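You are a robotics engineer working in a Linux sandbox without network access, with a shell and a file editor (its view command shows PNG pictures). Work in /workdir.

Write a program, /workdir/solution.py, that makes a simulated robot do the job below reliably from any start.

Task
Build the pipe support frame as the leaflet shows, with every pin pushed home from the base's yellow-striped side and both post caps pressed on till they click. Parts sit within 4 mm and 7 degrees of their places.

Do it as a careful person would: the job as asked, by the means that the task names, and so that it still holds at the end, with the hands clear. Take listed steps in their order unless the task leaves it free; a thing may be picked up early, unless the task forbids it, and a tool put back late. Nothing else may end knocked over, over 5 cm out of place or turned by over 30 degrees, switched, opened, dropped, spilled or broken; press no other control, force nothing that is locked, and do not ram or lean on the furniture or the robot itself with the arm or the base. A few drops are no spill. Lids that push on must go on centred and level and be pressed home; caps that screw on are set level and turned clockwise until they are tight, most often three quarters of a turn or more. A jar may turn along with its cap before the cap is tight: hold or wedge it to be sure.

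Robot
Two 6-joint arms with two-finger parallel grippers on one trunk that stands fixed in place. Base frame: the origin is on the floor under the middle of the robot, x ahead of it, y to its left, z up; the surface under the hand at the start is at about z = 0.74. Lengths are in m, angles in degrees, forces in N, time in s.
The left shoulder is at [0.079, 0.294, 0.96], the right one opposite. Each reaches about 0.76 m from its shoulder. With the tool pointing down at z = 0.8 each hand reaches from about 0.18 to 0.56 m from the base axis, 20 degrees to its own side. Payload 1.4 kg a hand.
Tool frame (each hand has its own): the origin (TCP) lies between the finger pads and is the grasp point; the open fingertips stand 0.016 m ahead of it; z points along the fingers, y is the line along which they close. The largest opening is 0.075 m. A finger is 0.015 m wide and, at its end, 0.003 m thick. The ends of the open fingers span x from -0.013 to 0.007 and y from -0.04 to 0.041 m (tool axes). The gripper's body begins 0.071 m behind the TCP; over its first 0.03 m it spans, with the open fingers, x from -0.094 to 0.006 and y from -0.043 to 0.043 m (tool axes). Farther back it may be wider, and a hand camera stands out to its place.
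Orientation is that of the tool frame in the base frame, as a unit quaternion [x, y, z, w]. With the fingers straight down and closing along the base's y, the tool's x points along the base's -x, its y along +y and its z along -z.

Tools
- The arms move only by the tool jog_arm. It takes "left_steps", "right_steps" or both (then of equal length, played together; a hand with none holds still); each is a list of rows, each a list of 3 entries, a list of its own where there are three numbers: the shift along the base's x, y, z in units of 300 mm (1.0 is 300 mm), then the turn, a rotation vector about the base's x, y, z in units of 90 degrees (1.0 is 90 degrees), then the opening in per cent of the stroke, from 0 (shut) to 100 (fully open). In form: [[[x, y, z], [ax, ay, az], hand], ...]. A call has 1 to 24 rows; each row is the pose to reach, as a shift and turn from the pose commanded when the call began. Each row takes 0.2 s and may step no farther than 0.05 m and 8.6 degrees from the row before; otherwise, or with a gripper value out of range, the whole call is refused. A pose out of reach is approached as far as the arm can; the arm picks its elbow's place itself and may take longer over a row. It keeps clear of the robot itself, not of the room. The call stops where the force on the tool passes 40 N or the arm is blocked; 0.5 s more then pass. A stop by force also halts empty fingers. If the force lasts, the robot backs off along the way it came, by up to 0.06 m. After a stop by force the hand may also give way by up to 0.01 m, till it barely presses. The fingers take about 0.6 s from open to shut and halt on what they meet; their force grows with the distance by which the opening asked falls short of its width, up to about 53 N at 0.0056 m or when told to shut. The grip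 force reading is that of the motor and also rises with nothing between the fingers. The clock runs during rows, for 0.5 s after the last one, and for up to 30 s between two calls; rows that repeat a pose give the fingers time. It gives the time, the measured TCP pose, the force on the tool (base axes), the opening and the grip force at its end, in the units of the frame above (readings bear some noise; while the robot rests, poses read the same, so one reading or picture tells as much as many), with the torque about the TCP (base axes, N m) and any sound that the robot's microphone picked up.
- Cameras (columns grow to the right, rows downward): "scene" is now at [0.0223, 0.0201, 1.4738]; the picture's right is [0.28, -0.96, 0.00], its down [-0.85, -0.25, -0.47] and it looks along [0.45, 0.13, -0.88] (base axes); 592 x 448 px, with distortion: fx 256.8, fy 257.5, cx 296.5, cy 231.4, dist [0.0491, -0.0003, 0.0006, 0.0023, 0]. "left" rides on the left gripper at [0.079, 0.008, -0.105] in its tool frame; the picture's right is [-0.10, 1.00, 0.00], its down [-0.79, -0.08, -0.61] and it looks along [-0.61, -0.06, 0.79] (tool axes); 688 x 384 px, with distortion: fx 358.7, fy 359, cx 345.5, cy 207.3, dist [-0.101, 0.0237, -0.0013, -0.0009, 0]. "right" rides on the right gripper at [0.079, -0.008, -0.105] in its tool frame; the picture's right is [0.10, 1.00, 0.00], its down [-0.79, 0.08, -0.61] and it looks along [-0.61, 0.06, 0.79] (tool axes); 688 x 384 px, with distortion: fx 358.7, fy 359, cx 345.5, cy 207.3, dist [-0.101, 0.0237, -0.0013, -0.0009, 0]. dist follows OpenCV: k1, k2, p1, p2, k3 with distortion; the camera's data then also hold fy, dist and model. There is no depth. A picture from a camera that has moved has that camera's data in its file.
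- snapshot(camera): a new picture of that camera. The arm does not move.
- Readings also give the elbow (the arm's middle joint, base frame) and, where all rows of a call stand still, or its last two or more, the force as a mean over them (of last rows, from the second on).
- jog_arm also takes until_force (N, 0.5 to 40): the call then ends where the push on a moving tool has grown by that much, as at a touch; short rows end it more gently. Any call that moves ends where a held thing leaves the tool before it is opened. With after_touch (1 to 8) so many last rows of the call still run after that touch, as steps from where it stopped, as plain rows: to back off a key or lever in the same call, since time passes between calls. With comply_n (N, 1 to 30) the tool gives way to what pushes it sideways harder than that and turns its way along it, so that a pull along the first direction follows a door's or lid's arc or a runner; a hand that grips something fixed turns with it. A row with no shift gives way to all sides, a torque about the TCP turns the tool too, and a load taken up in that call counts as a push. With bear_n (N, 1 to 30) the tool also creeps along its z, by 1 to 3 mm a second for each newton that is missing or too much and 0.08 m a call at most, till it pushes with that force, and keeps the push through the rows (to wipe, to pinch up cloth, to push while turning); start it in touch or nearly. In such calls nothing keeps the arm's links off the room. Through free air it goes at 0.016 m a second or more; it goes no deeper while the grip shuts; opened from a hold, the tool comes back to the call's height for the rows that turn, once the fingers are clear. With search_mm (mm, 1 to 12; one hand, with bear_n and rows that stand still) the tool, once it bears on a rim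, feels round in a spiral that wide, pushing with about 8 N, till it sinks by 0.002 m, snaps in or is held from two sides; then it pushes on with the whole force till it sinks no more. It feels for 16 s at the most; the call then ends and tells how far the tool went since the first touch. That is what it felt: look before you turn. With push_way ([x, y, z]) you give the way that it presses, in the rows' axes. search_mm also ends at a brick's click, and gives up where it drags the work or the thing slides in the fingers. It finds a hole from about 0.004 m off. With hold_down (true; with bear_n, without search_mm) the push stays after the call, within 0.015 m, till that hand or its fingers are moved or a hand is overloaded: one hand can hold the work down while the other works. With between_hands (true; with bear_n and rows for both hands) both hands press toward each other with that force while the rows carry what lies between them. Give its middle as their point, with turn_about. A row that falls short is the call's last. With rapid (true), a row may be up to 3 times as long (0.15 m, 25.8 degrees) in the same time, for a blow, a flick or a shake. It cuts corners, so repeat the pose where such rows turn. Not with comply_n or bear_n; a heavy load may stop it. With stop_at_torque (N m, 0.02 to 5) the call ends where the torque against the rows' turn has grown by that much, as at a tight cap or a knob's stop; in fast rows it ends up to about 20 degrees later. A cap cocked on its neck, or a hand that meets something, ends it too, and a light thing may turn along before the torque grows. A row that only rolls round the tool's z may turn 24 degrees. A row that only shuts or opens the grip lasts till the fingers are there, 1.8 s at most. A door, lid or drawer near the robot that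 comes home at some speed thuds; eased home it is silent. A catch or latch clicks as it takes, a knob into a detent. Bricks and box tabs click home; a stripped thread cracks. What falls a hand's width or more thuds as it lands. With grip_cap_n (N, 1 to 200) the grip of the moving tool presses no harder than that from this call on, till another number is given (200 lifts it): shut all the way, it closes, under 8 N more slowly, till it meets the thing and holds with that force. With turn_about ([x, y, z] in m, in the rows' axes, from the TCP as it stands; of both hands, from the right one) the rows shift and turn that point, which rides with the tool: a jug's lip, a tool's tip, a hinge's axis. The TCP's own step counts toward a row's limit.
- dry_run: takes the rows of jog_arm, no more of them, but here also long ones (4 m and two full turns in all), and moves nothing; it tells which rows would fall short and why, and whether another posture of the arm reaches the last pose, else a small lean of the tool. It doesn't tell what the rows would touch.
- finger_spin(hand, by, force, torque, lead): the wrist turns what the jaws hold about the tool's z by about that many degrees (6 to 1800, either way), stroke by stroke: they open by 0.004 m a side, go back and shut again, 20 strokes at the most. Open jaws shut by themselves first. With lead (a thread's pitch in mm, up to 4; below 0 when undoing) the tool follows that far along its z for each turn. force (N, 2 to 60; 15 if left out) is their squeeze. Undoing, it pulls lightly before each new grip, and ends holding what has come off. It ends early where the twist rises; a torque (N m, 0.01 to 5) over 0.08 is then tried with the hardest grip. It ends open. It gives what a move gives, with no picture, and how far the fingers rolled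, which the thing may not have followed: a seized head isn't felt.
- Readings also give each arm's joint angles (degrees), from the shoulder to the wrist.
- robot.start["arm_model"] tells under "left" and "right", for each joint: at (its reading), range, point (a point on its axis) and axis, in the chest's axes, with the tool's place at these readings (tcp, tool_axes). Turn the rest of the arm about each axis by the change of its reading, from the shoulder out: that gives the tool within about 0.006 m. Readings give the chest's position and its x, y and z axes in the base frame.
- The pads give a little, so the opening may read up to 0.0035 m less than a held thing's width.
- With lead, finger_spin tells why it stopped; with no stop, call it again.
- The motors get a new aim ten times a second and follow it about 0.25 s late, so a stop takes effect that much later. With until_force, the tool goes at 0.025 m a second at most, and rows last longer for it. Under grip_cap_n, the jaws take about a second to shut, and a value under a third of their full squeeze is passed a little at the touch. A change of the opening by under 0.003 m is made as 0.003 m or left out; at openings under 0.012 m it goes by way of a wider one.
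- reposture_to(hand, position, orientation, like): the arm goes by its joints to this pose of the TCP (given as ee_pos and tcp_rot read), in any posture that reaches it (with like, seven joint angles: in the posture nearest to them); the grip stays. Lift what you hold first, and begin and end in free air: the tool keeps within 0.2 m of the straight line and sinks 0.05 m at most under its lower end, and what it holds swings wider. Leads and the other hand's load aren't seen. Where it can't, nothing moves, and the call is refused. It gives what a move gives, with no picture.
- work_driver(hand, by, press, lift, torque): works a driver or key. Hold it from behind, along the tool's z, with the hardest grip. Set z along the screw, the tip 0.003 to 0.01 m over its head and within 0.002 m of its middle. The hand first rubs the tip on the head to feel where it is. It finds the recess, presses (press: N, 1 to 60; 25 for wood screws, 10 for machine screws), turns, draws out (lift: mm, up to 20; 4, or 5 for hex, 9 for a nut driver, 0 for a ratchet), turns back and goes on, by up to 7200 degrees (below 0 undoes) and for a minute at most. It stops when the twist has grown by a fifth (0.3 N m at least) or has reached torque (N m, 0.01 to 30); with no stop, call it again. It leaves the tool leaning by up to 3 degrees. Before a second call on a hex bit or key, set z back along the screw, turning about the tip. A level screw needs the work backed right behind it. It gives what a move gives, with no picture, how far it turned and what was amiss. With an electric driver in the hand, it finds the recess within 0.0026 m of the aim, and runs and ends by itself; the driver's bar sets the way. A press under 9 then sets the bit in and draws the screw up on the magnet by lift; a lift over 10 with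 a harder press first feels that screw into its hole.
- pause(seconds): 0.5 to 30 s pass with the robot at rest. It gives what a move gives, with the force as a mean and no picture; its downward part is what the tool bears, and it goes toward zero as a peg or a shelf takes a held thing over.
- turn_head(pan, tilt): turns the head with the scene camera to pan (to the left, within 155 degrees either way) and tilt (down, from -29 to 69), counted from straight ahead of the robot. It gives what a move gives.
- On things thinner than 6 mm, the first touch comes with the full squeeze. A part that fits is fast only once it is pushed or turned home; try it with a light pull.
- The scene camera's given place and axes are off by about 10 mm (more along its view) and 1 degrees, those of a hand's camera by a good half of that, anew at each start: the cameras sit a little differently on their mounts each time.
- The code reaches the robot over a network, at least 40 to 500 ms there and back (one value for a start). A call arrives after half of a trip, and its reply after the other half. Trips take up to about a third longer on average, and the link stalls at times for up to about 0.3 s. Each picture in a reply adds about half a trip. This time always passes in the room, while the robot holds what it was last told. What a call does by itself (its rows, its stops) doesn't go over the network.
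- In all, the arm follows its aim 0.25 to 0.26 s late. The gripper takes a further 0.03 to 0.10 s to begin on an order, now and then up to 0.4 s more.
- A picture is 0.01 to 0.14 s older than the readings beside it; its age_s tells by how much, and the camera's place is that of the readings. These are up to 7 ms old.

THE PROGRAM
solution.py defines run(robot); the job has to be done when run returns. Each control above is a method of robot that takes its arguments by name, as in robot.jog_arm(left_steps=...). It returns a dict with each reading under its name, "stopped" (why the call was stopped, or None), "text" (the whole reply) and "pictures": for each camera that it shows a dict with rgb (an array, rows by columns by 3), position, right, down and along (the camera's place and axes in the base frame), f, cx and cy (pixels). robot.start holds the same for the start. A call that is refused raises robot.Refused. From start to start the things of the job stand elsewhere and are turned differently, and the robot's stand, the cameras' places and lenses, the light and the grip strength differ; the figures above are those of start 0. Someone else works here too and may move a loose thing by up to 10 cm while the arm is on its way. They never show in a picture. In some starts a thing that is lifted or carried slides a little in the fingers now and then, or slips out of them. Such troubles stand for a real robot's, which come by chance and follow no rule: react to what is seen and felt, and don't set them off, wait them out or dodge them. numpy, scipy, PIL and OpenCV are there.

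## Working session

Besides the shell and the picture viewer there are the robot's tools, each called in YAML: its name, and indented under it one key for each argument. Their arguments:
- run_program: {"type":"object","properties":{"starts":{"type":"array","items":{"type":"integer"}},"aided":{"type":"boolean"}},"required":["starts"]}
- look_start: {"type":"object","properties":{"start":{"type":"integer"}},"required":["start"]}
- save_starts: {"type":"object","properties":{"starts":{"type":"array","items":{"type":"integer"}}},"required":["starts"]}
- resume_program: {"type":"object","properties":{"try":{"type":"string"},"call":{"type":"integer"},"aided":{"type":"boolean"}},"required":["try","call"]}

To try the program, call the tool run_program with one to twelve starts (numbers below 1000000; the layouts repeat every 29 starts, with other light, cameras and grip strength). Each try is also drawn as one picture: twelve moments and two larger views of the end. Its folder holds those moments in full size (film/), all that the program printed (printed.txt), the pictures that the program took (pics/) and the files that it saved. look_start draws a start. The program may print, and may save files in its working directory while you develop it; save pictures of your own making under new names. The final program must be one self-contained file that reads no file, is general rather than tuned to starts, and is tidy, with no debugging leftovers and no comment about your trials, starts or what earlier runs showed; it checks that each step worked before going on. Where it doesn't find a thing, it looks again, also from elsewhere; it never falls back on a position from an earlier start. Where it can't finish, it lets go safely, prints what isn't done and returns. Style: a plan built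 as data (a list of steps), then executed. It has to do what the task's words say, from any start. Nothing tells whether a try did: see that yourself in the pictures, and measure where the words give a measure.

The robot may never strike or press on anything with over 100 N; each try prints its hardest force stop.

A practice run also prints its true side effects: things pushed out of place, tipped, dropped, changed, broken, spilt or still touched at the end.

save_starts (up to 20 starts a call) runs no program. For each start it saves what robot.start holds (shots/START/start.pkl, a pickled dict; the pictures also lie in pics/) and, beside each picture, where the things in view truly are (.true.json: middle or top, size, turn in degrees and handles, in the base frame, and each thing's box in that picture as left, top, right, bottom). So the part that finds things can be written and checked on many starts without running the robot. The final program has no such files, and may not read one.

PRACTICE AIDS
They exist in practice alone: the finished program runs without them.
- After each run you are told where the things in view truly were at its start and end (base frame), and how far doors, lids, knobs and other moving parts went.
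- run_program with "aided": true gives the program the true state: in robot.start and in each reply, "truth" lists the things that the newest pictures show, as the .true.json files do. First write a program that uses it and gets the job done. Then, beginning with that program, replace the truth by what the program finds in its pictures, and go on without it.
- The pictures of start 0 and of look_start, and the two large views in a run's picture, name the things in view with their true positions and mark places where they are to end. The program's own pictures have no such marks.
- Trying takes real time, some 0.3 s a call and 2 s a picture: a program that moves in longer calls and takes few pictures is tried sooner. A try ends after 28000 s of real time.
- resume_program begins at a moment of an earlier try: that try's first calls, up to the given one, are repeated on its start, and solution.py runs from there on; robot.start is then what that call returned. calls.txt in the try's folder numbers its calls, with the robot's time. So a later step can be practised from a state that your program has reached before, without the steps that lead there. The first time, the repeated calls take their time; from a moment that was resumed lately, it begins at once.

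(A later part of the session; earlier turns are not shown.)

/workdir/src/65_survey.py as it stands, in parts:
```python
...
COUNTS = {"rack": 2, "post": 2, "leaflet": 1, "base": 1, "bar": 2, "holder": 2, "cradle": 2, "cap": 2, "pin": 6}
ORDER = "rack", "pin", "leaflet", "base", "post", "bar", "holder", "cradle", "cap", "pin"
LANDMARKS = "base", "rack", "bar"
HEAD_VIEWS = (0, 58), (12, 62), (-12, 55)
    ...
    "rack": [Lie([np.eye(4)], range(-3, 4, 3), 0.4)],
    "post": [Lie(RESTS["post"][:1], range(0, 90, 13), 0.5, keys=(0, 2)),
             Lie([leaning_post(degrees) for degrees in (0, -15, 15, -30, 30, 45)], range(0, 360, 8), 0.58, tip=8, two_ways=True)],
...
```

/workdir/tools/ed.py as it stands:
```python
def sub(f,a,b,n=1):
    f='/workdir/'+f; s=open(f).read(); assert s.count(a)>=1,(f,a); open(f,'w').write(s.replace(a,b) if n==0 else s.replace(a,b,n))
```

```bash
cd /workdir && LIM=1 timeout 500 tools/py tools/rp.py 020_start151,022_start228 post | cut -c1-260; ls runs/022_start228/pics | head -8
```

```text
020_start151 edges [0.8, 0.85, -0.53, 0.2] survey [-6.  4.  0.] 1 pics FALSE post [0.18, -0.0, 0.84]; cradle d2 y5 t0/0; cap d2 y-5 t0/0; MISS post [0.55, 0.02, 0.84]
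   end 25s survey [-6.  4.  0.] 2 pics FALSE post [0.18, -0.0, 0.84]; cradle d2 y5 t0/0; cap d2 y-5 t0/0; MISS post [0.55, 0.02, 0.84]
[1]   search 1 post new FOUND c0 [0.552, -0.192, 0.74] y39 t0 n336 sup 0.77 sur 12 col 0.89 sh 0.81 ok | [0.56, -0.188, 0.74] y52 t0 n336 sup 0.77 sur 4 col 0.89 sh 0.66 ok
[1]   search 1 post new FOUND c0 [0.188, 0.0, 0.74] y78 t0 n132 sup 0.70 sur 2 col 0.51 sh 0.82 ok | [0.212, 0.152, 0.74] y0 t0 n223 sup 0.56 sur 11 col 0.57 sh 0.98 ok
022_start228 edges [0.8, 0.85, -0.49, 0.2] survey [-1.  3.  0.] 1 pics post d6 y3 t0/0; FALSE post [0.17, -0.15, 0.84]; bar d8 y1 t0/0; cap d3 y5 t0/0; MISS post [0.3, 0.06, 0.84]
   end 25s survey [-3.  3.  0.] 2 pics pin d6 y-1 t90/90; post d7 y3 t0/0; FALSE post [0.17, -0.15, 0.84]; bar d9 y1 t0/0; cap d4 y5 t0/0; MISS post [0.3, 0.06, 0.84]
[1]   search 1 post new FOUND c0 [0.596, 0.272, 0.74] y13 t0 n336 sup 0.79 sur 2 col 0.84 sh 1.00 ok | [0.596, 0.264, 0.74] y78 t0 n336 sup 0.79 sur 7 col 0.86 sh 1.00 ok
[1]   search 1 post new FOUND c0 [0.18, -0.156, 0.74] y0 t0 n153 sup 0.51 sur 3 col 0.68 sh 0.50 ok | [0.308, -0.178, 0.853] y80 t120 n290 sup 0.43 sur 4 col 0.23 sh 0.45 no
000_left.json
000_left.png
000_right.json
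000_right.png
000_scene.json
000_scene.png
008_scene.json
008_scene.png
```

```bash
cd /workdir && tools/py - <<'EOF'
import cv2,glob,numpy as np
ims=[]
for r in ('020_start151','022_start228'):
    f=sorted(glob.glob(f'runs/{r}/pics/*_scene.png'))[1]
    ims.append(cv2.resize(cv2.imread(f)[100:400,80:520],None,fx=1.6,fy=1.6,interpolation=cv2.INTER_CUBIC))
cv2.imwrite('view/a.png',np.hstack(ims))
EOF
```

```text
(no output)
```

View /workdir/view/a.png

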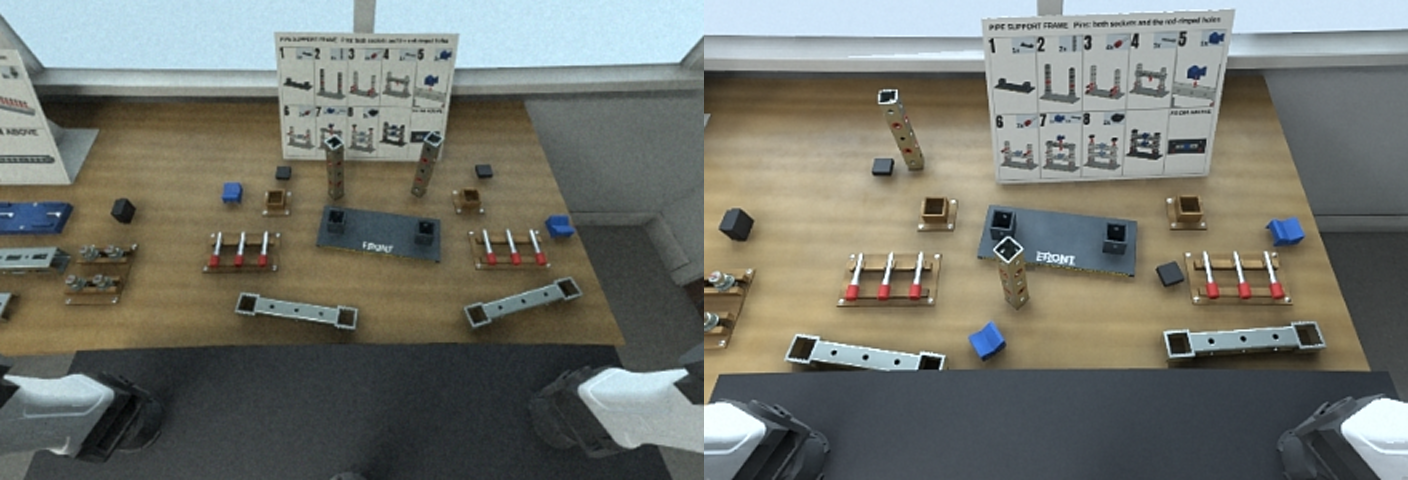

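```bash
cd /workdir && grep -h "search [0-9] post" runs/02[0-8]_start*/notes.txt | sed 's/.*post //' | cut -c1-100 | sort -t' ' -k14 | awk '{print}' | grep " t0 " | cut -d'|' -f1 | sort -k15 -n | head -70
```

```text
new FOUND c0 [0.368, 0.136, 0.74] y78 t0 n329 sup 0.74 sur 3 col 0.36 sh 0.78 ok 
new FOUND c0 [0.412, 0.108, 0.74] y39 t0 n336 sup 0.71 sur 4 col 0.49 sh 1.00 ok 
new FOUND c0 [0.272, 0.036, 0.74] y52 t0 n283 sup 0.77 sur 7 col 0.61 sh 0.79 ok 
new FOUND c0 [0.604, 0.324, 0.74] y78 t0 n449 sup 0.70 sur 2 col 0.64 sh 1.00 ok 
new FOUND c0 [0.272, 0.052, 0.74] y65 t0 n277 sup 0.74 sur 1 col 0.65 sh 0.67 ok 
new FOUND c0 [0.396, 0.1, 0.74] y52 t0 n336 sup 0.77 sur 6 col 0.65 sh 1.00 ok 
new FOUND c0 [0.232, -0.056, 0.74] y26 t0 n223 sup 0.83 sur 1 col 0.66 sh 0.72 ok 
new FOUND c0 [0.52, 0.404, 0.74] y13 t0 n348 sup 0.75 sur 4 col 0.66 sh 1.00 ok 
new FOUND c0 [0.356, 0.072, 0.74] y26 t0 n297 sup 0.74 sur 1 col 0.68 sh 0.65 ok 
new FOUND c0 [0.6, 0.336, 0.74] y52 t0 n449 sup 0.64 sur 4 col 0.68 sh 1.00 ok 
new FOUND c0 [0.336, -0.112, 0.74] y39 t0 n336 sup 0.63 sur 3 col 0.69 sh 0.96 ok 
new FOUND c0 [0.428, -0.152, 0.74] y0 t0 n267 sup 0.75 sur 8 col 0.70 sh 1.00 ok 
new FOUND c0 [0.608, 0.336, 0.74] y52 t0 n336 sup 0.76 sur 1 col 0.70 sh 1.00 ok 
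new FOUND c0 [0.272, 0.048, 0.74] y52 t0 n235 sup 0.77 sur 4 col 0.74 sh 0.68 ok 
new FOUND c0 [0.396, 0.06, 0.74] y52 t0 n336 sup 0.62 sur 2 col 0.75 sh 0.65 ok 
new FOUND c0 [0.496, 0.348, 0.74] y39 t0 n336 sup 0.77 sur 7 col 0.76 sh 1.00 ok 
new FOUND c0 [0.54, -0.304, 0.74] y52 t0 n267 sup 0.72 sur 5 col 0.79 sh 1.00 ok 
new FOUND c0 [0.54, 0.144, 0.74] y13 t0 n352 sup 0.71 sur 9 col 0.79 sh 0.66 ok 
new FOUND c0 [0.608, 0.22, 0.74] y0 t0 n267 sup 0.73 sur 8 col 0.79 sh 1.00 ok 
new FOUND c0 [0.644, -0.4, 0.74] y13 t0 n449 sup 0.67 sur 2 col 0.80 sh 1.00 ok 
new FOUND c0 [0.396, -0.2, 0.74] y65 t0 n267 sup 0.82 sur 0 col 0.82 sh 1.00 ok 
new FOUND c0 [0.436, 0.384, 0.74] y52 t0 n267 sup 0.79 sur 3 col 0.82 sh 1.00 ok 
new FOUND c0 [0.508, -0.06, 0.74] y52 t0 n336 sup 0.79 sur 4 col 0.82 sh 0.66 ok 
new FOUND c0 [0.488, -0.072, 0.74] y65 t0 n269 sup 0.83 sur 6 col 0.83 sh 0.66 ok 
new FOUND c0 [0.504, -0.404, 0.74] y52 t0 n267 sup 0.82 sur 2 col 0.83 sh 1.00 ok 
new FOUND c0 [0.64, -0.356, 0.74] y0 t0 n449 sup 0.67 sur 2 col 0.83 sh 1.00 ok 
new FOUND c0 [0.496, -0.072, 0.74] y78 t0 n267 sup 0.77 sur 5 col 0.84 sh 0.66 ok 
new FOUND c0 [0.568, -0.384, 0.74] y52 t0 n269 sup 0.83 sur 1 col 0.84 sh 1.00 ok 
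new FOUND c0 [0.528, 0.392, 0.74] y0 t0 n449 sup 0.72 sur 6 col 0.85 sh 1.00 ok 
new FOUND c0 [0.564, -0.38, 0.74] y0 t0 n449 sup 0.67 sur 5 col 0.85 sh 0.99 ok 
new FOUND c0 [0.588, -0.184, 0.74] y65 t0 n336 sup 0.78 sur 6 col 0.85 sh 1.00 ok 
new FOUND c0 [0.704, 0.304, 0.74] y26 t0 n267 sup 0.76 sur 1 col 0.85 sh 1.00 ok 
new FOUND c0 [0.596, 0.272, 0.74] y13 t0 n336 sup 0.79 sur 2 col 0.86 sh 1.00 ok 
new FOUND c0 [0.504, 0.364, 0.74] y65 t0 n336 sup 0.77 sur 1 col 0.87 sh 1.00 ok 
new FOUND c0 [0.492, -0.4, 0.74] y52 t0 n267 sup 0.86 sur 3 col 0.88 sh 1.00 ok 
new FOUND c0 [0.544, 0.204, 0.74] y52 t0 n348 sup 0.76 sur 2 col 0.88 sh 0.66 ok 
new FOUND c0 [0.528, -0.004, 0.74] y13 t0 n267 sup 0.80 sur 4 col 0.89 sh 0.66 ok 
new FOUND c0 [0.56, -0.188, 0.74] y65 t0 n336 sup 0.77 sur 5 col 0.89 sh 0.66 ok 
new FOUND c0 [0.648, -0.388, 0.74] y0 t0 n449 sup 0.70 sur 1 col 0.89 sh 1.00 ok 
new FOUND c0 [0.596, 0.336, 0.74] y0 t0 n449 sup 0.67 sur 1 col 0.91 sh 1.00 ok 
new FOUND c0 [0.64, -0.356, 0.74] y39 t0 n336 sup 0.81 sur 1 col 0.92 sh 1.00 ok 
new FOUND c0 [0.648, -0.232, 0.74] y78 t0 n336 sup 0.76 sur 1 col 0.92 sh 1.00 ok 
new FOUND c0 [0.412, 0.512, 0.74] y39 t0 n336 sup 0.84 sur 2 col 0.95 sh 1.00 ok 
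```

```bash
cd /workdir && tools/py - <<'EOF'
import sys; sys.path.insert(0,'tools')
from ed import sub
S='src/65_survey.py'
sub(S,'"base", "post", "bar", "holder", "cradle", "cap", "pin"\nLANDMARKS','"base", "bar", "post", "holder", "cradle", "cap", "pin"\nLANDMARKS')
sub(S,'keys=(0, 2)','keys=(0, 1, 2)')
EOF
tools/dv; ls runs | tr '\n' ' '
(LIM=0 tools/py -u tools/rp.py 020_start151,022_start228,020_start189,022_start218,028_start1006,020_start150,020_start153,020_start174,020_start177,022_start203,022_start206,022_start208,022_start231,023_start215,023_start216,023_start219,023_start220,023_start221,023_start222,023_start223,024_start251,024_start253,024_start254,024_start255,024_start256,024_start258,024_start259 > /tmp/rp2.txt 2>&1 &) ; sleep 130; cat /tmp/rp2.txt
```

```text
002_start1 004_start0 005_start8 006_start26 006_start37 006_start8 007_start8 008_start8 009_start26 010_start13 013_start29 013_start30 013_start33 015_start58 015_start68 015_start73 016_start102 016_start61 016_start63 016_start64 016_start66 016_start70 017_start87 017_start94 017_start96 017_start98 018_start101 018_start116 018_start123 018_start125 018_start131 018_start97 019_start117 019_start118 019_start119 019_start120 019_start145 019_start160 020_start150 020_start151 020_start153 020_start174 020_start177 020_start189 021_start174 022_start203 022_start206 022_start208 022_start218 022_start228 022_start231 023_start215 023_start216 023_start219 023_start220 023_start221 023_start222 023_start223 024_start251 024_start253 024_start254 024_start255 024_start256 024_start258 024_start259 028_start1006 020_start151 edges [0.8, 0.85, -0.53, 0.2] survey [-7.  4.  0.] 1 pics post d6 y1 t0/0; cradle d3 y5 t0/0; cap d3 y-5 t0/0
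022_start228 edges [0.8, 0.85, -0.49, 0.2] survey [-2.  0.  0.] 1 pics bar d7 y1 t0/0
020_start189 edges [0.8, 0.85, -0.55, 0.2] survey [-16.  13.   0.] 1 pics pin d6 y-0 t90/90; post d11 y-3 t0/0; post d16 y-3 t88/90; cradle d6 y-0 t0/0; cap d8 y-2 t0/0; cap d6 y-2 t0/0; pin d4 y0 t70/75
022_start218 edges [0.8, 0.85, -0.55, 0.2] survey [ 1. -6.  0.] 1 pics post d8 y-2 t0/0; post d14 y-1 t87/90; cradle d6 y0 t0/0; cap d6 y-3 t0/0
```

run_program:
  starts: [280,282,287,1005,1016,1044]
  aided: true

```text
start 280: the program ran to its end; ended at 1415 s after 910 calls; force stops 0; side effects: none; picture: runs/029_start280/film.png
truly, at the start (base frame, m): frame base middle [0.438, 0.024, 0.768], turned -89.0 degrees; frame post middle [0.533, 0.143, 0.835], turned -18.0 degrees; frame pin middle [0.388, 0.382, 0.763], turned -90.0 degrees; frame pin middle [0.388, 0.33, 0.763], turned -90.0 degrees; frame pin middle [0.388, 0.278, 0.763], turned -90.0 degrees; frame crossbar middle [0.254, 0.23, 0.755], turned -89.0 degrees; pipe cradle middle [0.324, 0.111, 0.755], turned 180.0 degrees; frame post middle [0.324, -0.104, 0.835], turned 124.0 degrees; frame pin middle [0.388, -0.218, 0.763], turned -90.0 degrees; frame pin middle [0.388, -0.27, 0.763], turned -90.0 degrees; frame pin middle [0.388, -0.322, 0.763], turned -90.0 degrees; frame crossbar middle [0.265, -0.267, 0.755], turned -79.0 degrees; pipe cradle middle [0.475, -0.351, 0.755], turned 77.0 degrees; post cap middle [0.358, 0.209, 0.751], turned -127.0 degrees; post cap middle [0.586, -0.343, 0.751], turned 14.0 degrees
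truly, at the end (base frame, m): frame base middle [0.446, 0.059, 0.768], turned -98.0 degrees; frame post middle [0.459, 0.158, 0.847], turned -7.0 degrees; frame pin middle [0.452, 0.158, 0.816], turned -98.0 degrees; frame pin middle [0.447, 0.16, 0.781], turned -96.0 degrees; frame pin middle [0.452, 0.159, 0.886], turned -99.0 degrees; frame crossbar middle [0.446, 0.059, 0.836], turned 82.0 degrees; pipe cradle middle [0.448, 0.059, 0.854], turned -98.0 degrees; frame post middle [0.433, -0.041, 0.847], turned -7.0 degrees; frame pin middle [0.421, -0.039, 0.782], turned -96.0 degrees; frame pin middle [0.426, -0.04, 0.816], turned -97.0 degrees; frame pin middle [0.426, -0.04, 0.886], turned -96.0 degrees; frame crossbar middle [0.447, 0.058, 0.906], turned -97.0 degrees; pipe cradle middle [0.448, 0.058, 0.924], turned 82.0 degrees; post cap middle [0.459, 0.158, 0.945], turned 83.0 degrees; post cap middle [0.433, -0.041, 0.945], turned 83.0 degrees; lock bolt middle [0.312, 0.594, 0.772], turned -90.0 degrees
survey [ 4. -3. -0.] 21 pics 
[910] The frame is built.
cpu 151 calls 910

start 282: the program ran to its end; ended at 1559 s after 1207 calls; force stops 0; side effects: none; picture: runs/029_start282/film.png
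truly, at the start (base frame, m): frame base middle [0.414, 0.093, 0.768], turned -91.0 degrees; frame post middle [0.416, 0.507, 0.835], turned -59.0 degrees; frame pin middle [0.388, 0.432, 0.763], turned -90.0 degrees; frame pin middle [0.388, 0.38, 0.763], turned -90.0 degrees; frame pin middle [0.388, 0.328, 0.763], turned -90.0 degrees; frame crossbar middle [0.29, 0.387, 0.755], turned -88.0 degrees; pipe cradle middle [0.535, 0.214, 0.755], turned -40.0 degrees; frame post middle [0.275, 0.04, 0.835], turned -105.0 degrees; frame pin middle [0.388, -0.168, 0.763], turned -90.0 degrees; frame pin middle [0.388, -0.22, 0.763], turned -90.0 degrees; frame pin middle [0.388, -0.272, 0.763], turned -90.0 degrees; frame crossbar middle [0.289, -0.245, 0.755], turned -84.0 degrees; pipe cradle middle [0.546, 0.02, 0.755], turned 173.0 degrees; post cap middle [0.569, 0.484, 0.751], turned 7.0 degrees; post cap middle [0.519, -0.34, 0.751], turned 50.0 degrees; leaflet middle [0.741, 0.134, 0.873], turned -85.0 degrees
truly, at the end (base frame, m): frame base middle [0.432, 0.111, 0.768], turned -98.0 degrees; frame post middle [0.418, 0.012, 0.847], turned -98.0 degrees; frame pin middle [0.411, 0.012, 0.816], turned -98.0 degrees; frame pin middle [0.433, 0.212, 0.781], turned -101.0 degrees; frame pin middle [0.439, 0.21, 0.816], turned -98.0 degrees; frame crossbar middle [0.433, 0.111, 0.836], turned -98.0 degrees; pipe cradle middle [0.433, 0.109, 0.924], turned -97.0 degrees; frame post middle [0.446, 0.21, 0.847], turned -8.0 degrees; frame pin middle [0.406, 0.014, 0.782], turned -99.0 degrees; frame pin middle [0.438, 0.211, 0.886], turned -98.0 degrees; frame pin middle [0.411, 0.013, 0.886], turned -97.0 degrees; frame crossbar middle [0.432, 0.11, 0.906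], turned -98.0 degrees; pipe cradle middle [0.433, 0.111, 0.854], turned 82.0 degrees; post cap middle [0.446, 0.21, 0.945], turned -8.0 degrees; post cap middle [0.418, 0.012, 0.945], turned 172.0 degrees; lock bolt middle [0.312, 0.644, 0.772], turned -90.0 degrees
survey [-11.   0.  -1.] 22 pics cap d8 y-0 t0/0
[1207] The frame is built.
cpu 161 calls 1207

start 287: the program ran to its end; ended at 1899 s after 1117 calls; force stops 0; side effects: none; picture: runs/029_start287/film.png
truly, at the start (base frame, m): frame base middle [0.375, 0.03, 0.768], turned -86.0 degrees; frame post middle [0.609, 0.331, 0.835], turned -19.0 degrees; frame pin middle [0.388, 0.382, 0.763], turned -90.0 degrees; frame pin middle [0.388, 0.33, 0.763], turned -90.0 degrees; frame pin middle [0.388, 0.278, 0.763], turned -90.0 degrees; frame crossbar middle [0.279, 0.324, 0.755], turned -93.0 degrees; pipe cradle middle [0.665, 0.334, 0.755], turned -91.0 degrees; frame post middle [0.654, -0.233, 0.835], turned -3.0 degrees; frame pin middle [0.388, -0.218, 0.763], turned -90.0 degrees; frame pin middle [0.388, -0.27, 0.763], turned -90.0 degrees; frame pin middle [0.388, -0.322, 0.763], turned -90.0 degrees; frame crossbar middle [0.276, -0.281, 0.755], turned -100.0 degrees; pipe cradle middle [0.631, -0.291, 0.755], turned 176.0 degrees; post cap middle [0.569, 0.015, 0.751], turned 1.0 degrees; post cap middle [0.554, -0.342, 0.751], turned 34.0 degrees
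truly, at the end (base frame, m): frame base middle [0.445, 0.062, 0.768], turned -99.0 degrees; frame post middle [0.46, 0.161, 0.847], turned -9.0 degrees; frame pin middle [0.452, 0.162, 0.816], turned -99.0 degrees; frame pin middle [0.417, -0.035, 0.782], turned -99.0 degrees; frame pin middle [0.447, 0.163, 0.782], turned -107.0 degrees; frame crossbar middle [0.445, 0.063, 0.836], turned -99.0 degrees; pipe cradle middle [0.445, 0.063, 0.924], turned 82.0 degrees; frame post middle [0.43, -0.037, 0.847], turned -9.0 degrees; frame pin middle [0.422, -0.036, 0.816], turned -97.0 degrees; frame pin middle [0.452, 0.162, 0.886], turned -100.0 degrees; frame pin middle [0.423, -0.036, 0.886], turned -100.0 degrees; frame crossbar middle [0.445, 0.063, 0.906], turned -99.0 degrees; pipe cradle middle [0.446, 0.062, 0.854], turned -99.0 degrees; post cap middle [0.46, 0.161, 0.945], turned -9.0 degrees; post cap middle [0.43, -0.037, 0.945], turned 81.0 degrees; lock bolt middle [0.312, 0.594, 0.772], turned -90.0 degrees
survey [ 4. -2. -0.] 23 pics 
[525] cradle on the lower crossbar: the right hand stops short
[918] check the cradle on the lower crossbar: the cradle on the lower crossb
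[970] check the cradle on the lower crossbar: no cradle is to be seen
[1012] check the cradle on the lower crossbar: the right hand stops short
[1117] Not done: check the cradle on the lower crossbar; check the pin at 135
cpu 331 calls 1117

start 1005: the program ran to its end; ended at 1507 s after 906 calls; force stops 0; side effects: none; picture: runs/029_start1005/film.png
truly, at the start (base frame, m): frame base middle [0.438, 0.024, 0.768], turned -89.0 degrees; frame post middle [0.533, 0.143, 0.835], turned -18.0 degrees; frame pin middle [0.388, 0.382, 0.763], turned -90.0 degrees; frame pin middle [0.388, 0.33, 0.763], turned -90.0 degrees; frame pin middle [0.388, 0.278, 0.763], turned -90.0 degrees; frame crossbar middle [0.254, 0.23, 0.755], turned -89.0 degrees; pipe cradle middle [0.324, 0.111, 0.755], turned 180.0 degrees; frame post middle [0.324, -0.104, 0.835], turned 124.0 degrees; frame pin middle [0.388, -0.218, 0.763], turned -90.0 degrees; frame pin middle [0.388, -0.27, 0.763], turned -90.0 degrees; frame pin middle [0.388, -0.322, 0.763], turned -90.0 degrees; frame crossbar middle [0.265, -0.267, 0.755], turned -79.0 degrees; pipe cradle middle [0.475, -0.351, 0.755], turned 77.0 degrees; post cap middle [0.358, 0.209, 0.751], turned -127.0 degrees; post cap middle [0.586, -0.343, 0.751], turned 14.0 degrees; leaflet middle [0.728, 0.141, 0.873], turned -88.0 degrees
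truly, at the end (base frame, m): frame base middle [0.435, 0.058, 0.768], turned -97.0 degrees; frame post middle [0.447, 0.157, 0.847], turned -6.0 degrees; frame pin middle [0.435, 0.159, 0.782], turned -98.0 degrees; frame pin middle [0.439, 0.158, 0.816], turned -97.0 degrees; frame pin middle [0.411, -0.04, 0.782], turned -97.0 degrees; frame crossbar middle [0.435, 0.058, 0.836], turned -97.0 degrees; pipe cradle middle [0.435, 0.058, 0.854], turned -97.0 degrees; frame post middle [0.424, -0.041, 0.847], turned -7.0 degrees; frame pin middle [0.416, -0.04, 0.816], turned -97.0 degrees; frame pin middle [0.44, 0.159, 0.886], turned -97.0 degrees; frame pin middle [0.416, -0.04, 0.886], turned -97.0 degrees; frame crossbar middle [0.435, 0.057, 0.906], turned -97.0 degrees; pipe cradle middle [0.436, 0.058, 0.924], turned 83.0 degrees; post cap middle [0.447, 0.157, 0.945], turned 84.0 degrees; post cap middle [0.423, -0.041, 0.945], turned -7.0 degrees; lock bolt middle [0.312, 0.594, 0.772], turned -90.0 degrees
survey [-8.  8. -1.] 23 pics 
[906] The frame is built.
cpu 203 calls 906

start 1016: the program ran to its end; ended at 1426 s after 922 calls; force stops 0; side effects: none; picture: runs/029_start1016/film.png
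truly, at the start (base frame, m): frame base middle [0.417, -0.109, 0.768], turned -158.0 degrees; frame post middle [0.427, 0.079, 0.835], turned 35.0 degrees; frame pin middle [0.388, 0.282, 0.763], turned -90.0 degrees; frame pin middle [0.388, 0.23, 0.763], turned -90.0 degrees; frame pin middle [0.388, 0.178, 0.763], turned -90.0 degrees; frame crossbar middle [0.282, 0.24, 0.755], turned -98.0 degrees; pipe cradle middle [0.539, 0.371, 0.755], turned -119.0 degrees; frame post middle [0.614, -0.356, 0.835], turned 147.0 degrees; frame pin middle [0.388, -0.318, 0.763], turned -90.0 degrees; frame pin middle [0.388, -0.37, 0.763], turned -90.0 degrees; frame pin middle [0.388, -0.422, 0.763], turned -90.0 degrees; frame crossbar middle [0.272, -0.376, 0.755], turned -90.0 degrees; pipe cradle middle [0.538, -0.418, 0.755], turned 120.0 degrees; post cap middle [0.332, 0.037, 0.751], turned 132.0 degrees; post cap middle [0.61, -0.42, 0.751], turned 115.0 degrees
truly, at the end (base frame, m): frame base middle [0.444, -0.105, 0.768], turned -85.0 degrees; frame post middle [0.435, -0.005, 0.847], turned 5.0 degrees; frame pin middle [0.428, -0.006, 0.886], turned -84.0 degrees; frame pin middle [0.427, -0.006, 0.816], turned -86.0 degrees; frame pin middle [0.423, -0.007, 0.782], turned -87.0 degrees; frame crossbar middle [0.445, -0.105, 0.906], turned -85.0 degrees; pipe cradle middle [0.445, -0.105, 0.924], turned 95.0 degrees; frame post middle [0.454, -0.204, 0.847], turned -175.0 degrees; frame pin middle [0.44, -0.205, 0.781], turned -84.0 degrees; frame pin middle [0.446, -0.204, 0.816], turned -85.0 degrees; frame pin middle [0.447, -0.205, 0.886], turned -84.0 degrees; frame crossbar middle [0.445, -0.104, 0.836], turned 95.0 degrees; pipe cradle middle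 [0.445, -0.104, 0.854], turned 95.0 degrees; post cap middle [0.435, -0.005, 0.945], turned -85.0 degrees; post cap middle [0.454, -0.204, 0.945], turned -175.0 degrees; lock bolt middle [0.312, 0.494, 0.772], turned -90.0 degrees
survey [ 3. -2. -1.] 22 pics FALSE holder [0.517, 0.174, 0.74]
[922] The frame is built.
cpu 141 calls 922

start 1044: the program ran to its end; ended at 1365 s after 1087 calls; force stops 0; side effects: none; picture: runs/029_start1044/film.png
truly, at the start (base frame, m): frame base middle [0.395, 0.111, 0.768], turned -85.0 degrees; frame post middle [0.61, 0.325, 0.835], turned -10.0 degrees; frame pin middle [0.338, 0.432, 0.763], turned -90.0 degrees; frame pin middle [0.338, 0.38, 0.763], turned -90.0 degrees; frame pin middle [0.338, 0.328, 0.763], turned -90.0 degrees; frame crossbar middle [0.22, 0.391, 0.755], turned -92.0 degrees; pipe cradle middle [0.5, 0.008, 0.755], turned -98.0 degrees; frame post middle [0.277, 0.049, 0.835], turned -22.0 degrees; frame pin middle [0.338, -0.168, 0.763], turned -90.0 degrees; frame pin middle [0.338, -0.22, 0.763], turned -90.0 degrees; frame pin middle [0.338, -0.272, 0.763], turned -90.0 degrees; frame crossbar middle [0.192, -0.169, 0.755], turned -87.0 degrees; pipe cradle middle [0.494, -0.285, 0.755], turned 135.0 degrees; post cap middle [0.512, 0.415, 0.751], turned 144.0 degrees; post cap middle [0.291, -0.072, 0.751], turned 92.0 degrees; leaflet middle [0.689, 0.051, 0.873], turned -99.0 degrees
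truly, at the end (base frame, m): frame base middle [0.444, 0.109, 0.768], turned -99.0 degrees; frame post middle [0.459, 0.207, 0.847], turned -9.0 degrees; frame pin middle [0.338, 0.432, 0.763], turned -90.0 degrees; frame pin middle [0.452, 0.208, 0.816], turned -99.0 degrees; frame pin middle [0.338, 0.328, 0.763], turned -90.0 degrees; frame crossbar middle [0.443, 0.109, 0.836], turned -99.0 degrees; pipe cradle middle [0.432, -0.232, 0.755], turned 0.0 degrees; frame post middle [0.428, 0.01, 0.847], turned 171.0 degrees; frame pin middle [0.416, 0.012, 0.782], turned -90.0 degrees; frame pin middle [0.447, 0.209, 0.782], turned -98.0 degrees; frame pin middle [0.421, 0.011, 0.816], turned -98.0 degrees; frame crossbar middle [0.192, -0.169, 0.755], turned -87.0 degrees; pipe cradle middle [0.494, -0.285, 0.755], turned 135.0 degrees; post cap middle [0.512, 0.415, 0.751], turned 144.0 degrees; post cap middle [0.291, -0.072, 0.751], turned 92.0 degrees; rail plug middle [0.44, 0.667, 0.762], turned -90.0 degrees
survey [ 3.  6. -0.] 25 pics 
[222] right post: stopped in row 4 (left hand): the held thing left the tool
[952] cradle on the lower crossbar: the cradle sits badly in the fingers
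[1087] Not done: cradle on the lower crossbar; pin at 135 left pos
cpu 171 calls 1087
```

```bash
cd /workdir && tools/n 029_start287 490 540 | cut -c1-200 | tail -30; echo ......; tools/n 029_start287 885 1020 all | cut -c1-200 | head -90
```

```text
[501]      truth-belief cradle [-8. -6. -4.] tilt 0 0.3 yaw -135.0 -135.1
[501] travel right [0.438, 0.063, 0.896]
[504]      truth-belief cradle [ 2. -6. -2.] tilt 2 1.5 yaw -98.0 -98.2
[506]      truth-belief cradle [-0. -7. -4.] tilt 3 1.4 yaw -99.0 -98.5
[506]   doubts_at_mouth -> [0.56]
[520]   probe -> short -1.3 side [-0.2 -0.7  0. ]
[523] !! ["right hand out of reach, approached as far as the arm can: row 1 (row 1: the arm can't take that pose from this posture; short by 0.0 m and 7.0 degrees)"]
[524] travel right [0.395, 0.05, 0.935]
[525] PRINT fit the cradle on the lower crossbar: the right hand stops short
[526] travel right [0.16, -0.5, 1.0]
[530] mount ======== cradle on the lower crossbar
[530] travel left [0.375, 0.089, 0.918]
[534]   inspect -> cradle on the lower crossbar [-0.5  0.9  0.8]
[534] mount ======== pin at 135 mm in the left post
[534] take right pin cost 2.7 hold 19 [-36.   0.   5.] lean 30 twin 0 cant 0 way 0
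[534] travel left [0.16, 0.5, 1.0]
[538] travel right [0.321, -0.269, 0.816]
......
[893]   probe -> short 1.1 side [ 1.7 -0.1  0. ]
[894]   lean -> 4 N read [-4.2, -1.9, 0.8] off [ 0.   0.7 -0.1  0.3 -0.1 -0.1]
[895]   lean -> 8 N read [2.8, 0.5, 7.6] off [-1.   0.6  0.7  0.5  0.1 -0. ]
[896]   lean -> 12 N read [-6.1, -2.2, 6.7] off [-0.9 -0.3  2.1  0.6 -0.3 -0. ]
[897]   lean -> 16 N read [1.5, 0.1, 12.0] off [-1.6 -0.4  2.7  0.6 -0.5  0. ]
[898]   lean -> 20 N read [-3.3, -1.1, 13.5] off [-2.8 -0.8  3.4  0.9 -0.5  0.1]
[899] !! ['heard: snap']
[899]   lean -> 24 N read [-3.4, -1.6, 16.0] off [-2.1 -1.1  4.6  1.  -0.6  0.1]
[902] travel right [0.381, -0.052, 1.029]
[904]    fit 904 right base  n155 sup 0.65 sur 3.9 fr 0.6 [-2.  -3.  -0.1 -0.2 -0.   0.3]
[904]    fit 904 right post  n42 sup 0.66 sur 0.9 fr 0.0 [ 0.3  0.2 -0.2  0.   0.   0.1]
[904]    fit 904 right cap  n129 sup 0.92 sur 1.1 fr 1.2 [-0.1  0.4 -1.8  0.7 -0.4 -0.5]
[904]   inspect -> cap on the right post [-0.6  0.3  0.9]
[904] mount ======== pin at 30 mm in the left post
[904] travel right [0.315, 0.117, 0.906]
[907]    fit 907 right base  n274 sup 0.79 sur 6.0 fr 0.0 [ 1.5 -0.6 -0.1 -0.2  0.1 -0.2]
[907]    fit 907 right pin  n145 sup 0.76 sur 1.8 fr 0.0 [-0.6  0.2 -0.2 -0.  -0.2 -0.3]
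[907]   inspect -> pin at 30 mm in the left post [0.5 0.6 1.6]
[907] mount ======== pin at 30 mm in the right post
[907] travel right [0.393, -0.13, 0.937]
[910]    fit 910 right base  n201 sup 0.76 sur 1.7 fr 0.0 [ 0.3  0.4 -0.9  0.  -0.1 -0.1]
[910]    fit 910 right pin  n130 sup 0.69 sur 3.6 fr 0.0 [-0.7 -0.7  0.7 -0.  -0.5  0.5]
[910]   inspect -> pin at 30 mm in the right post [1.3 0.4 2.5]
[910] mount ======== pin at 65 mm in the left post
[910] travel right [0.355, 0.063, 0.942]
[913]    fit 913 right base  n93 sup 0.60 sur 0.5 fr 0.0 [-0.5 -0.1  0.  -0.  -0.   0.1]
[913]    fit 913 right post  n81 sup 0.66 sur 1.6 fr 0.0 [ 0.1 -0.2 -0.6  0.  -0.1  0. ]
[913]    fit 913 right pin  n151 sup 0.68 sur 1.7 fr 0.0 [ 0.2 -0.8 -0.6 -0.  -0.   0.1]
[913]   inspect -> pin at 65 mm in the left post [0.1 0.5 3.3]
[913] mount ======== pin at 65 mm in the right post
[913] travel right [0.378, -0.125, 0.973]
[916]    fit 916 right base  n153 sup 0.77 sur 0.4 fr 0.0 [ 0.4  0.5 -0.2  0.1 -0.  -0. ]
[916]    fit 916 right post  n80 sup 0.67 sur 1.4 fr 0.0 [ 0.5 -0.1  0.1 -0.  -0.1 -0.1]
[916]    fit 916 right pin  n131 sup 0.66 sur 2.6 fr 0.0 [ 0.4 -0.7 -0.7 -0.   0.1  0.2]
[916]   inspect -> pin at 65 mm in the right post [0.6 0.3 2.7]
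[916] mount ======== cradle on the lower crossbar
[916] travel right [0.448, -0.101, 0.923]
[918]    fit 918 right base  n93 sup 0.74 sur 5.8 fr 0.0 [ 0.9  0.9 -0.8  0.3  0.1 -0. ]
[918]    fit 918 right bar  n159 sup 0.73 sur 2.9 fr 0.0 [-0.3  0.5 -0.3 -0.3 -0.  -0.1]
[918]   MOVED cradle [  0.3   2.9   4.6   1.4 -12.7   5.8]
[918]    fit 918 right cradle  n49 sup 0.79 sur 0.5 fr 0.4 [ 0.3 -0.1 -0.  -0.1 -0.5  0.4]
[918]   inspect -> cradle on the lower crossbar [ 4.3  3.3 14.7]
[918] PRINT check the cradle on the lower crossbar: the cradle on the lower crossbar sits askew
[918] travel right [0.16, -0.5, 1.0]
[922] peer_at cap [0.792, 0.52, 0.74]
[922] travel left [0.608, 0.513, 0.843]
[924] peer_at cap [0.612, 0.52, 0.74]
[924] travel left [0.508, 0.527, 0.853]
[926]    fit 926 left holder  n16 sup 0.54 sur 0.9 fr 0.3 FEW [-1.  -0.5  0.1 -0.   0.  -0.1]
[926] peer_at cap [0.432, 0.52, 0.74]
[926] travel left [0.42, 0.558, 0.892]
[928]    fit 928 left rack  n80 sup 0.77 sur 1.4 fr 0.0 [-0.2 -0.4 -0.2  0.1  0.   0.1]
[928]    fit 928 left holder  n52 sup 0.70 sur 4.3 fr 0.0 [-0.7  0.5 -0.9  0.   0.1  0. ]
[928] peer_at cap [0.252, 0.52, 0.74]
[928] travel left [0.247, 0.481, 0.892]
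[931]    fit 931 left rack  n34 sup 0.72 sur 0.6 fr 0.5 [ 0.4 -0.5  0.3 -0.  -0.   0.1]
[931] peer_at cap [0.792, 0.3, 0.74]
[931] travel left [0.623, 0.374, 0.843]
[933] peer_at cap [0.612, 0.3, 0.74]
[933] travel left [0.551, 0.385, 0.853]
[935]    fit 935 left rack  n31 sup 0.75 sur 0.6 fr 0.0 [ 0.9  0.1 -0.8  0.  -0.   0. ]
[935]    fit 935 left rack  n35 sup 0.66 sur 1.4 fr 0.0 [ 0.6  0.5 -0.5  0.  -0.  -0.1]
[935]    fit 935 left pin  n47 sup 0.84 sur 4.6 fr 0.0 [-1.9 -0.5  0.1  0.   0.1  0.4]
[935]    fit 935 left pin  n63 sup 0.51 sur 0.5 fr 0.0 [-0.1  0.   0.2  0.  -0.2 -0.3]
[935]    fit 935 left pin  n102 sup 0.65 sur 3.8 fr 0.0 [-0.8  0.   0.7 -0.   0.1 -0. ]
[935]    fit 935 left pin  n88 sup 0.62 sur 8.4 fr 0.0 [-0.9  0.9 -1.2  0.1  0.1 -0.1]
[935]    fit 935 left pin  n130 sup 0.59 sur 14.2 fr 0.0 [-1.5  1.2 -0.8 -0.   0.  -0.1]
[935]    fit 935 left pin  n129 sup 0.58 sur 7.8 fr 0.0 [-1.2  0.2  0.3  0.   0.4 -0.2]
[935]    fit 935 left base  n230 sup 0.76 sur 3.6 fr 0.0 [-0.   0.2 -0.4  0.1 -0.   0.1]
[935]    fit 935 left bar  n71 sup 0.86 sur 3.0 fr 0.0 [-0.3  0.4 -0.3 -0.  -0.1  0.2]
[935]    fit 935 left bar  n26 sup 0.84 sur 0.5 fr 0.0 [-0.1  0.2  0.2 -0.1  0.  -0. ]
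[935]    fit 935 left post  n76 sup 0.85 sur 0.8 fr 0.0 [-0.2 -0.   0.1  0.1  0.   0. ]
[935]    fit 935 left holder  n204 sup 0.54 sur 5.1 fr 0.0 [ 0.2 -0.5 -0.4 -0.   0.3  0.2]
[935]    fit 935 left holder  n36 sup 0.72 sur 8.1 fr 0.0 [ 1.7 -0.   0.4 -0.1 -0.   0.1]
[935] peer_at cap [0.432, 0.3, 0.74]
[935] travel left [0.367, 0.3, 0.946]
[937]    fit 937 left rack  n141 sup 0.58 sur 4.9 fr 0.0 [ 1.8  0.1 -0.9 -0.  -0.2 -0.1]
[937]    fit 937 left pin  n146 sup 0.77 sur 1.6 fr 0.0 [-0.5 -0.3 -0.3  0.   0.2  0.5]
[937]    fit 937 left pin  n133 sup 0.68 sur 4.6 fr 0.0 [-1.  -0.6 -0.  -0.  -0.   0.2]
[937]    fit 937 left pin  n147 sup 0.71 sur 10.4 fr 0.0 [-0.2 -1.3  0.4 -0.  -0.1  0.6]
[937]    fit 937 left base  n252 sup 0.82 sur 4.7 fr 0.0 [ 0.3 -0.7 -0.2 -0.   0.1 -0.2]
[937]    fit 937 left bar  n179 sup 0.65 sur 3.6 fr 0.0 [-0.7  0.  -0.2 -0.1  0.  -0.1]
[937]    fit 937 left bar  n94 sup 0.82 sur 2.3 fr 0.0 [-0.   0.3  0.5 -0.1  0.1 -0.1]
[937]    fit 937 left post  n43 sup 0.71 sur 1.6 fr 0.0 [ 0.2 -0.1  0.1 -0.1 -0.  -0. ]
[937]    fit 937 left holder  n185 sup 0.57 sur 2.4 fr 0.0 [ 0.  -0.4 -0.5  0.1  0.1 -0. ]
[937]    fit 937 left cap  n45 sup 0.68 sur 8.3 fr 0.3 [ 0.8 -0.6  0.7 -1.8 -0.2 -0.5]
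[937] peer_at cap [0.252, 0.3, 0.74]
[937] travel left [0.251, 0.301, 0.898]
[939]    fit 939 left rack  n99 sup 0.64 sur 1.2 fr 0.0 [ 0.6  0.4 -0.3  0.1 -0.1 -0.1]
[939]    fit 939 left pin  n17 sup 0.04 sur 0.1 fr 0.0 [-0.2 -0.1 -0.   0.   0.  -0. ]
```

```bash
cd /workdir && grep -n "========\|PRINT" runs/029_start1044/notes.txt | cut -c1-150 | tail -14; tools/n 029_start1044 890 1000 all | cut -c1-200 | head -70
```

```text
523:[712] mount ======== pin at 65 mm in the left post
547:[759] mount ======== pin at 65 mm in the right post
584:[818] mount ======== lower crossbar
621:[911] mount ======== cradle on the lower crossbar
641:[952] PRINT fit the cradle on the lower crossbar: the cradle sits badly in the fingers
649:[968] mount ======== cradle on the lower crossbar
656:[984] PRINT fit the cradle on the lower crossbar: the cradle sits badly in the fingers
664:[1000] mount ======== cradle on the lower crossbar
671:[1015] PRINT fit the cradle on the lower crossbar: the cradle sits badly in the fingers
679:[1031] mount ======== cradle on the lower crossbar
686:[1046] PRINT fit the cradle on the lower crossbar: the cradle sits badly in the fingers
694:[1062] mount ======== cradle on the lower crossbar
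701:[1073] PRINT fit the cradle on the lower crossbar: the cradle sits badly in the fingers
709:[1087] PRINT Not done: fit the cradle on the lower crossbar; fit the pin at 135 mm in the left post; fit the pin at 135 mm in the right post; fit 
[904]   probe -> short -0.4 side [0.5 0.8 0. ]
[907] travel left [0.4, 0.109, 0.912]
[911]    fit 911 left base  n123 sup 0.67 sur 1.3 fr 1.2 [ 1.8  0.2  0.2  0.1  0.  -0.2]
[911]    fit 911 left post  n164 sup 0.71 sur 1.3 fr 0.0 [ 0.1 -0.6 -0.   0.   0.   0.1]
[911]    fit 911 left post  n173 sup 0.74 sur 3.6 fr 0.0 [-0.5 -0.1 -0.6 -0.  -0.1 -0.1]
[911]    fit 911 left bar  n332 sup 0.85 sur 1.4 fr 1.0 [-0.9 -0.5 -0.4 -1.4 -0.   0. ]
[911]   inspect -> lower crossbar [-0.4  0.8  1.4]
[911] mount ======== cradle on the lower crossbar
[911] take right cradle cost 0.5 hold 13 [ 0.  0. 20.] lean 0 twin 0 cant 0 way 0
[911] travel left [0.16, 0.5, 1.0]
[915] travel right [0.433, -0.242, 0.816]
[917]    fit 917 right cradle  n178 sup 0.88 sur 3.2 fr 1.7 [-1.   2.4  0.8  0.  -0.   0.1]
[920]    fit 920 right cradle  n178 sup 0.88 sur 2.4 fr 0.3 [-0.7  0.7  0.8 -0.   0.   0.1]
[927]      truth-belief cradle [ 1.  3. -1.] tilt 0 0.3 yaw -89.0 -89.4
[927]    fit 927 right cradle held n142 sup 0.83 sur 1.6 fr 1.0 [-1.1  0.   1.   0.   0.5  0. ]
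[927] set_down cradle [0.43, -0.24, 0.74]
[927] travel right [0.43, -0.24, 0.785]
[929]      truth-belief cradle [ 1.  3. -2.] tilt 1 1.8 yaw -1.0 -0.4
[929]    fit 929 right cradle held n142 sup 0.77 sur 0.1 fr 0.0 [-0.1 -0.   0.1  0.   0.1  0. ]
[935]   probe -> short 1.0 side [ 0.7  1.4 -0. ]
[939]    fit 939 right cradle  n178 sup 0.93 sur 0.9 fr 2.4 [-0.7 -0.9  0.7 -0.   0.   0.3]
[939] take right cradle cost 6.6 hold 39 [ 0.  0. 27.] lean 20 twin 1 cant 0 way 0
[939] travel right [0.43, -0.259, 0.82]
[941]    fit 941 right cradle  n132 sup 0.94 sur 1.8 fr 1.4 [-0.2  0.3  1.2  0.  -0.  -0.2]
[944]    fit 944 right cradle  n134 sup 0.94 sur 7.7 fr 0.2 [-0.8  1.8  0.5  0.1  0.   0.1]
[952]      truth-belief cradle [ 1.  3. -2.] tilt 0 0.1 yaw 0.0 180.0
[952]    fit 952 right cradle held n141 sup 0.84 sur 2.6 fr 0.7 [-0.1  0.9  0.3 -1.2  0.1 -0.1]
[952] PRINT fit the cradle on the lower crossbar: the cradle sits badly in the fingers
[952] set_down cradle [0.43, -0.24, 0.74]
[952] travel right [0.43, -0.24, 0.793]
[954]      truth-belief cradle [ 1.  3. -1.] tilt 1 0.2 yaw 0.0 -179.9
[954]    fit 954 right cradle held n138 sup 0.82 sur 0.4 fr 0.0 [ 0.   0.1  0.2  0.3 -0.   0. ]
[961]   probe -> short -0.0 side [ 3.   0.2 -0. ]
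[965]    fit 965 right cradle  n128 sup 0.94 sur 2.9 fr 2.2 [ 0.3 -3.2  0.9 -0.1  0.  -0.5]
[965] travel right [0.16, -0.5, 1.0]
[968] mount ======== cradle on the lower crossbar
[968] take right cradle cost 5.9 hold 39 [ 0.  0. 27.] lean 20 twin 0 cant 0 way 0
[968] travel right [0.43, -0.256, 0.82]
[970]    fit 970 right cradle  n132 sup 0.94 sur 0.9 fr 1.4 [-0.3 -0.2  0.8 -0.   0.  -0.1]
[973]    fit 973 right cradle  n136 sup 0.93 sur 3.4 fr 0.3 [ 0.1 -1.3  0.4 -0.  -0.   0.1]
[984]      truth-belief cradle [ 0.  6. -1.] tilt 0 0.7 yaw -1.0 179.5
[984]    fit 984 right cradle held n143 sup 0.84 sur 1.8 fr 0.8 [-0.1 -0.5  0.7 -1.2 -0.  -0.4]
[984] PRINT fit the cradle on the lower crossbar: the cradle sits badly in the fingers
[984] set_down cradle [0.43, -0.24, 0.74]
[984] travel right [0.43, -0.24, 0.792]
[986]      truth-belief cradle [-0.  4. -0.] tilt 1 0.3 yaw 0.0 -180.0
[986]    fit 986 right cradle held n143 sup 0.83 sur 0.1 fr 0.0 [ 0.  -0.   0.2 -0.1 -0.1 -0. ]
[993]   probe -> short -0.2 side [ 2.5 -1.8  0. ]
[997]    fit 997 right cradle  n128 sup 0.94 sur 2.4 fr 2.2 [-1.7 -2.   0.9 -0.1  0.  -0.2]
[997] travel right [0.16, -0.5, 1.0]
[1000] mount ======== cradle on the lower crossbar
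[1000] take right cradle cost 6.5 hold 39 [ 0.  0. 27.] lean 20 twin 0 cant 0 way 0
[1000] travel right [0.431, -0.257, 0.82]
```

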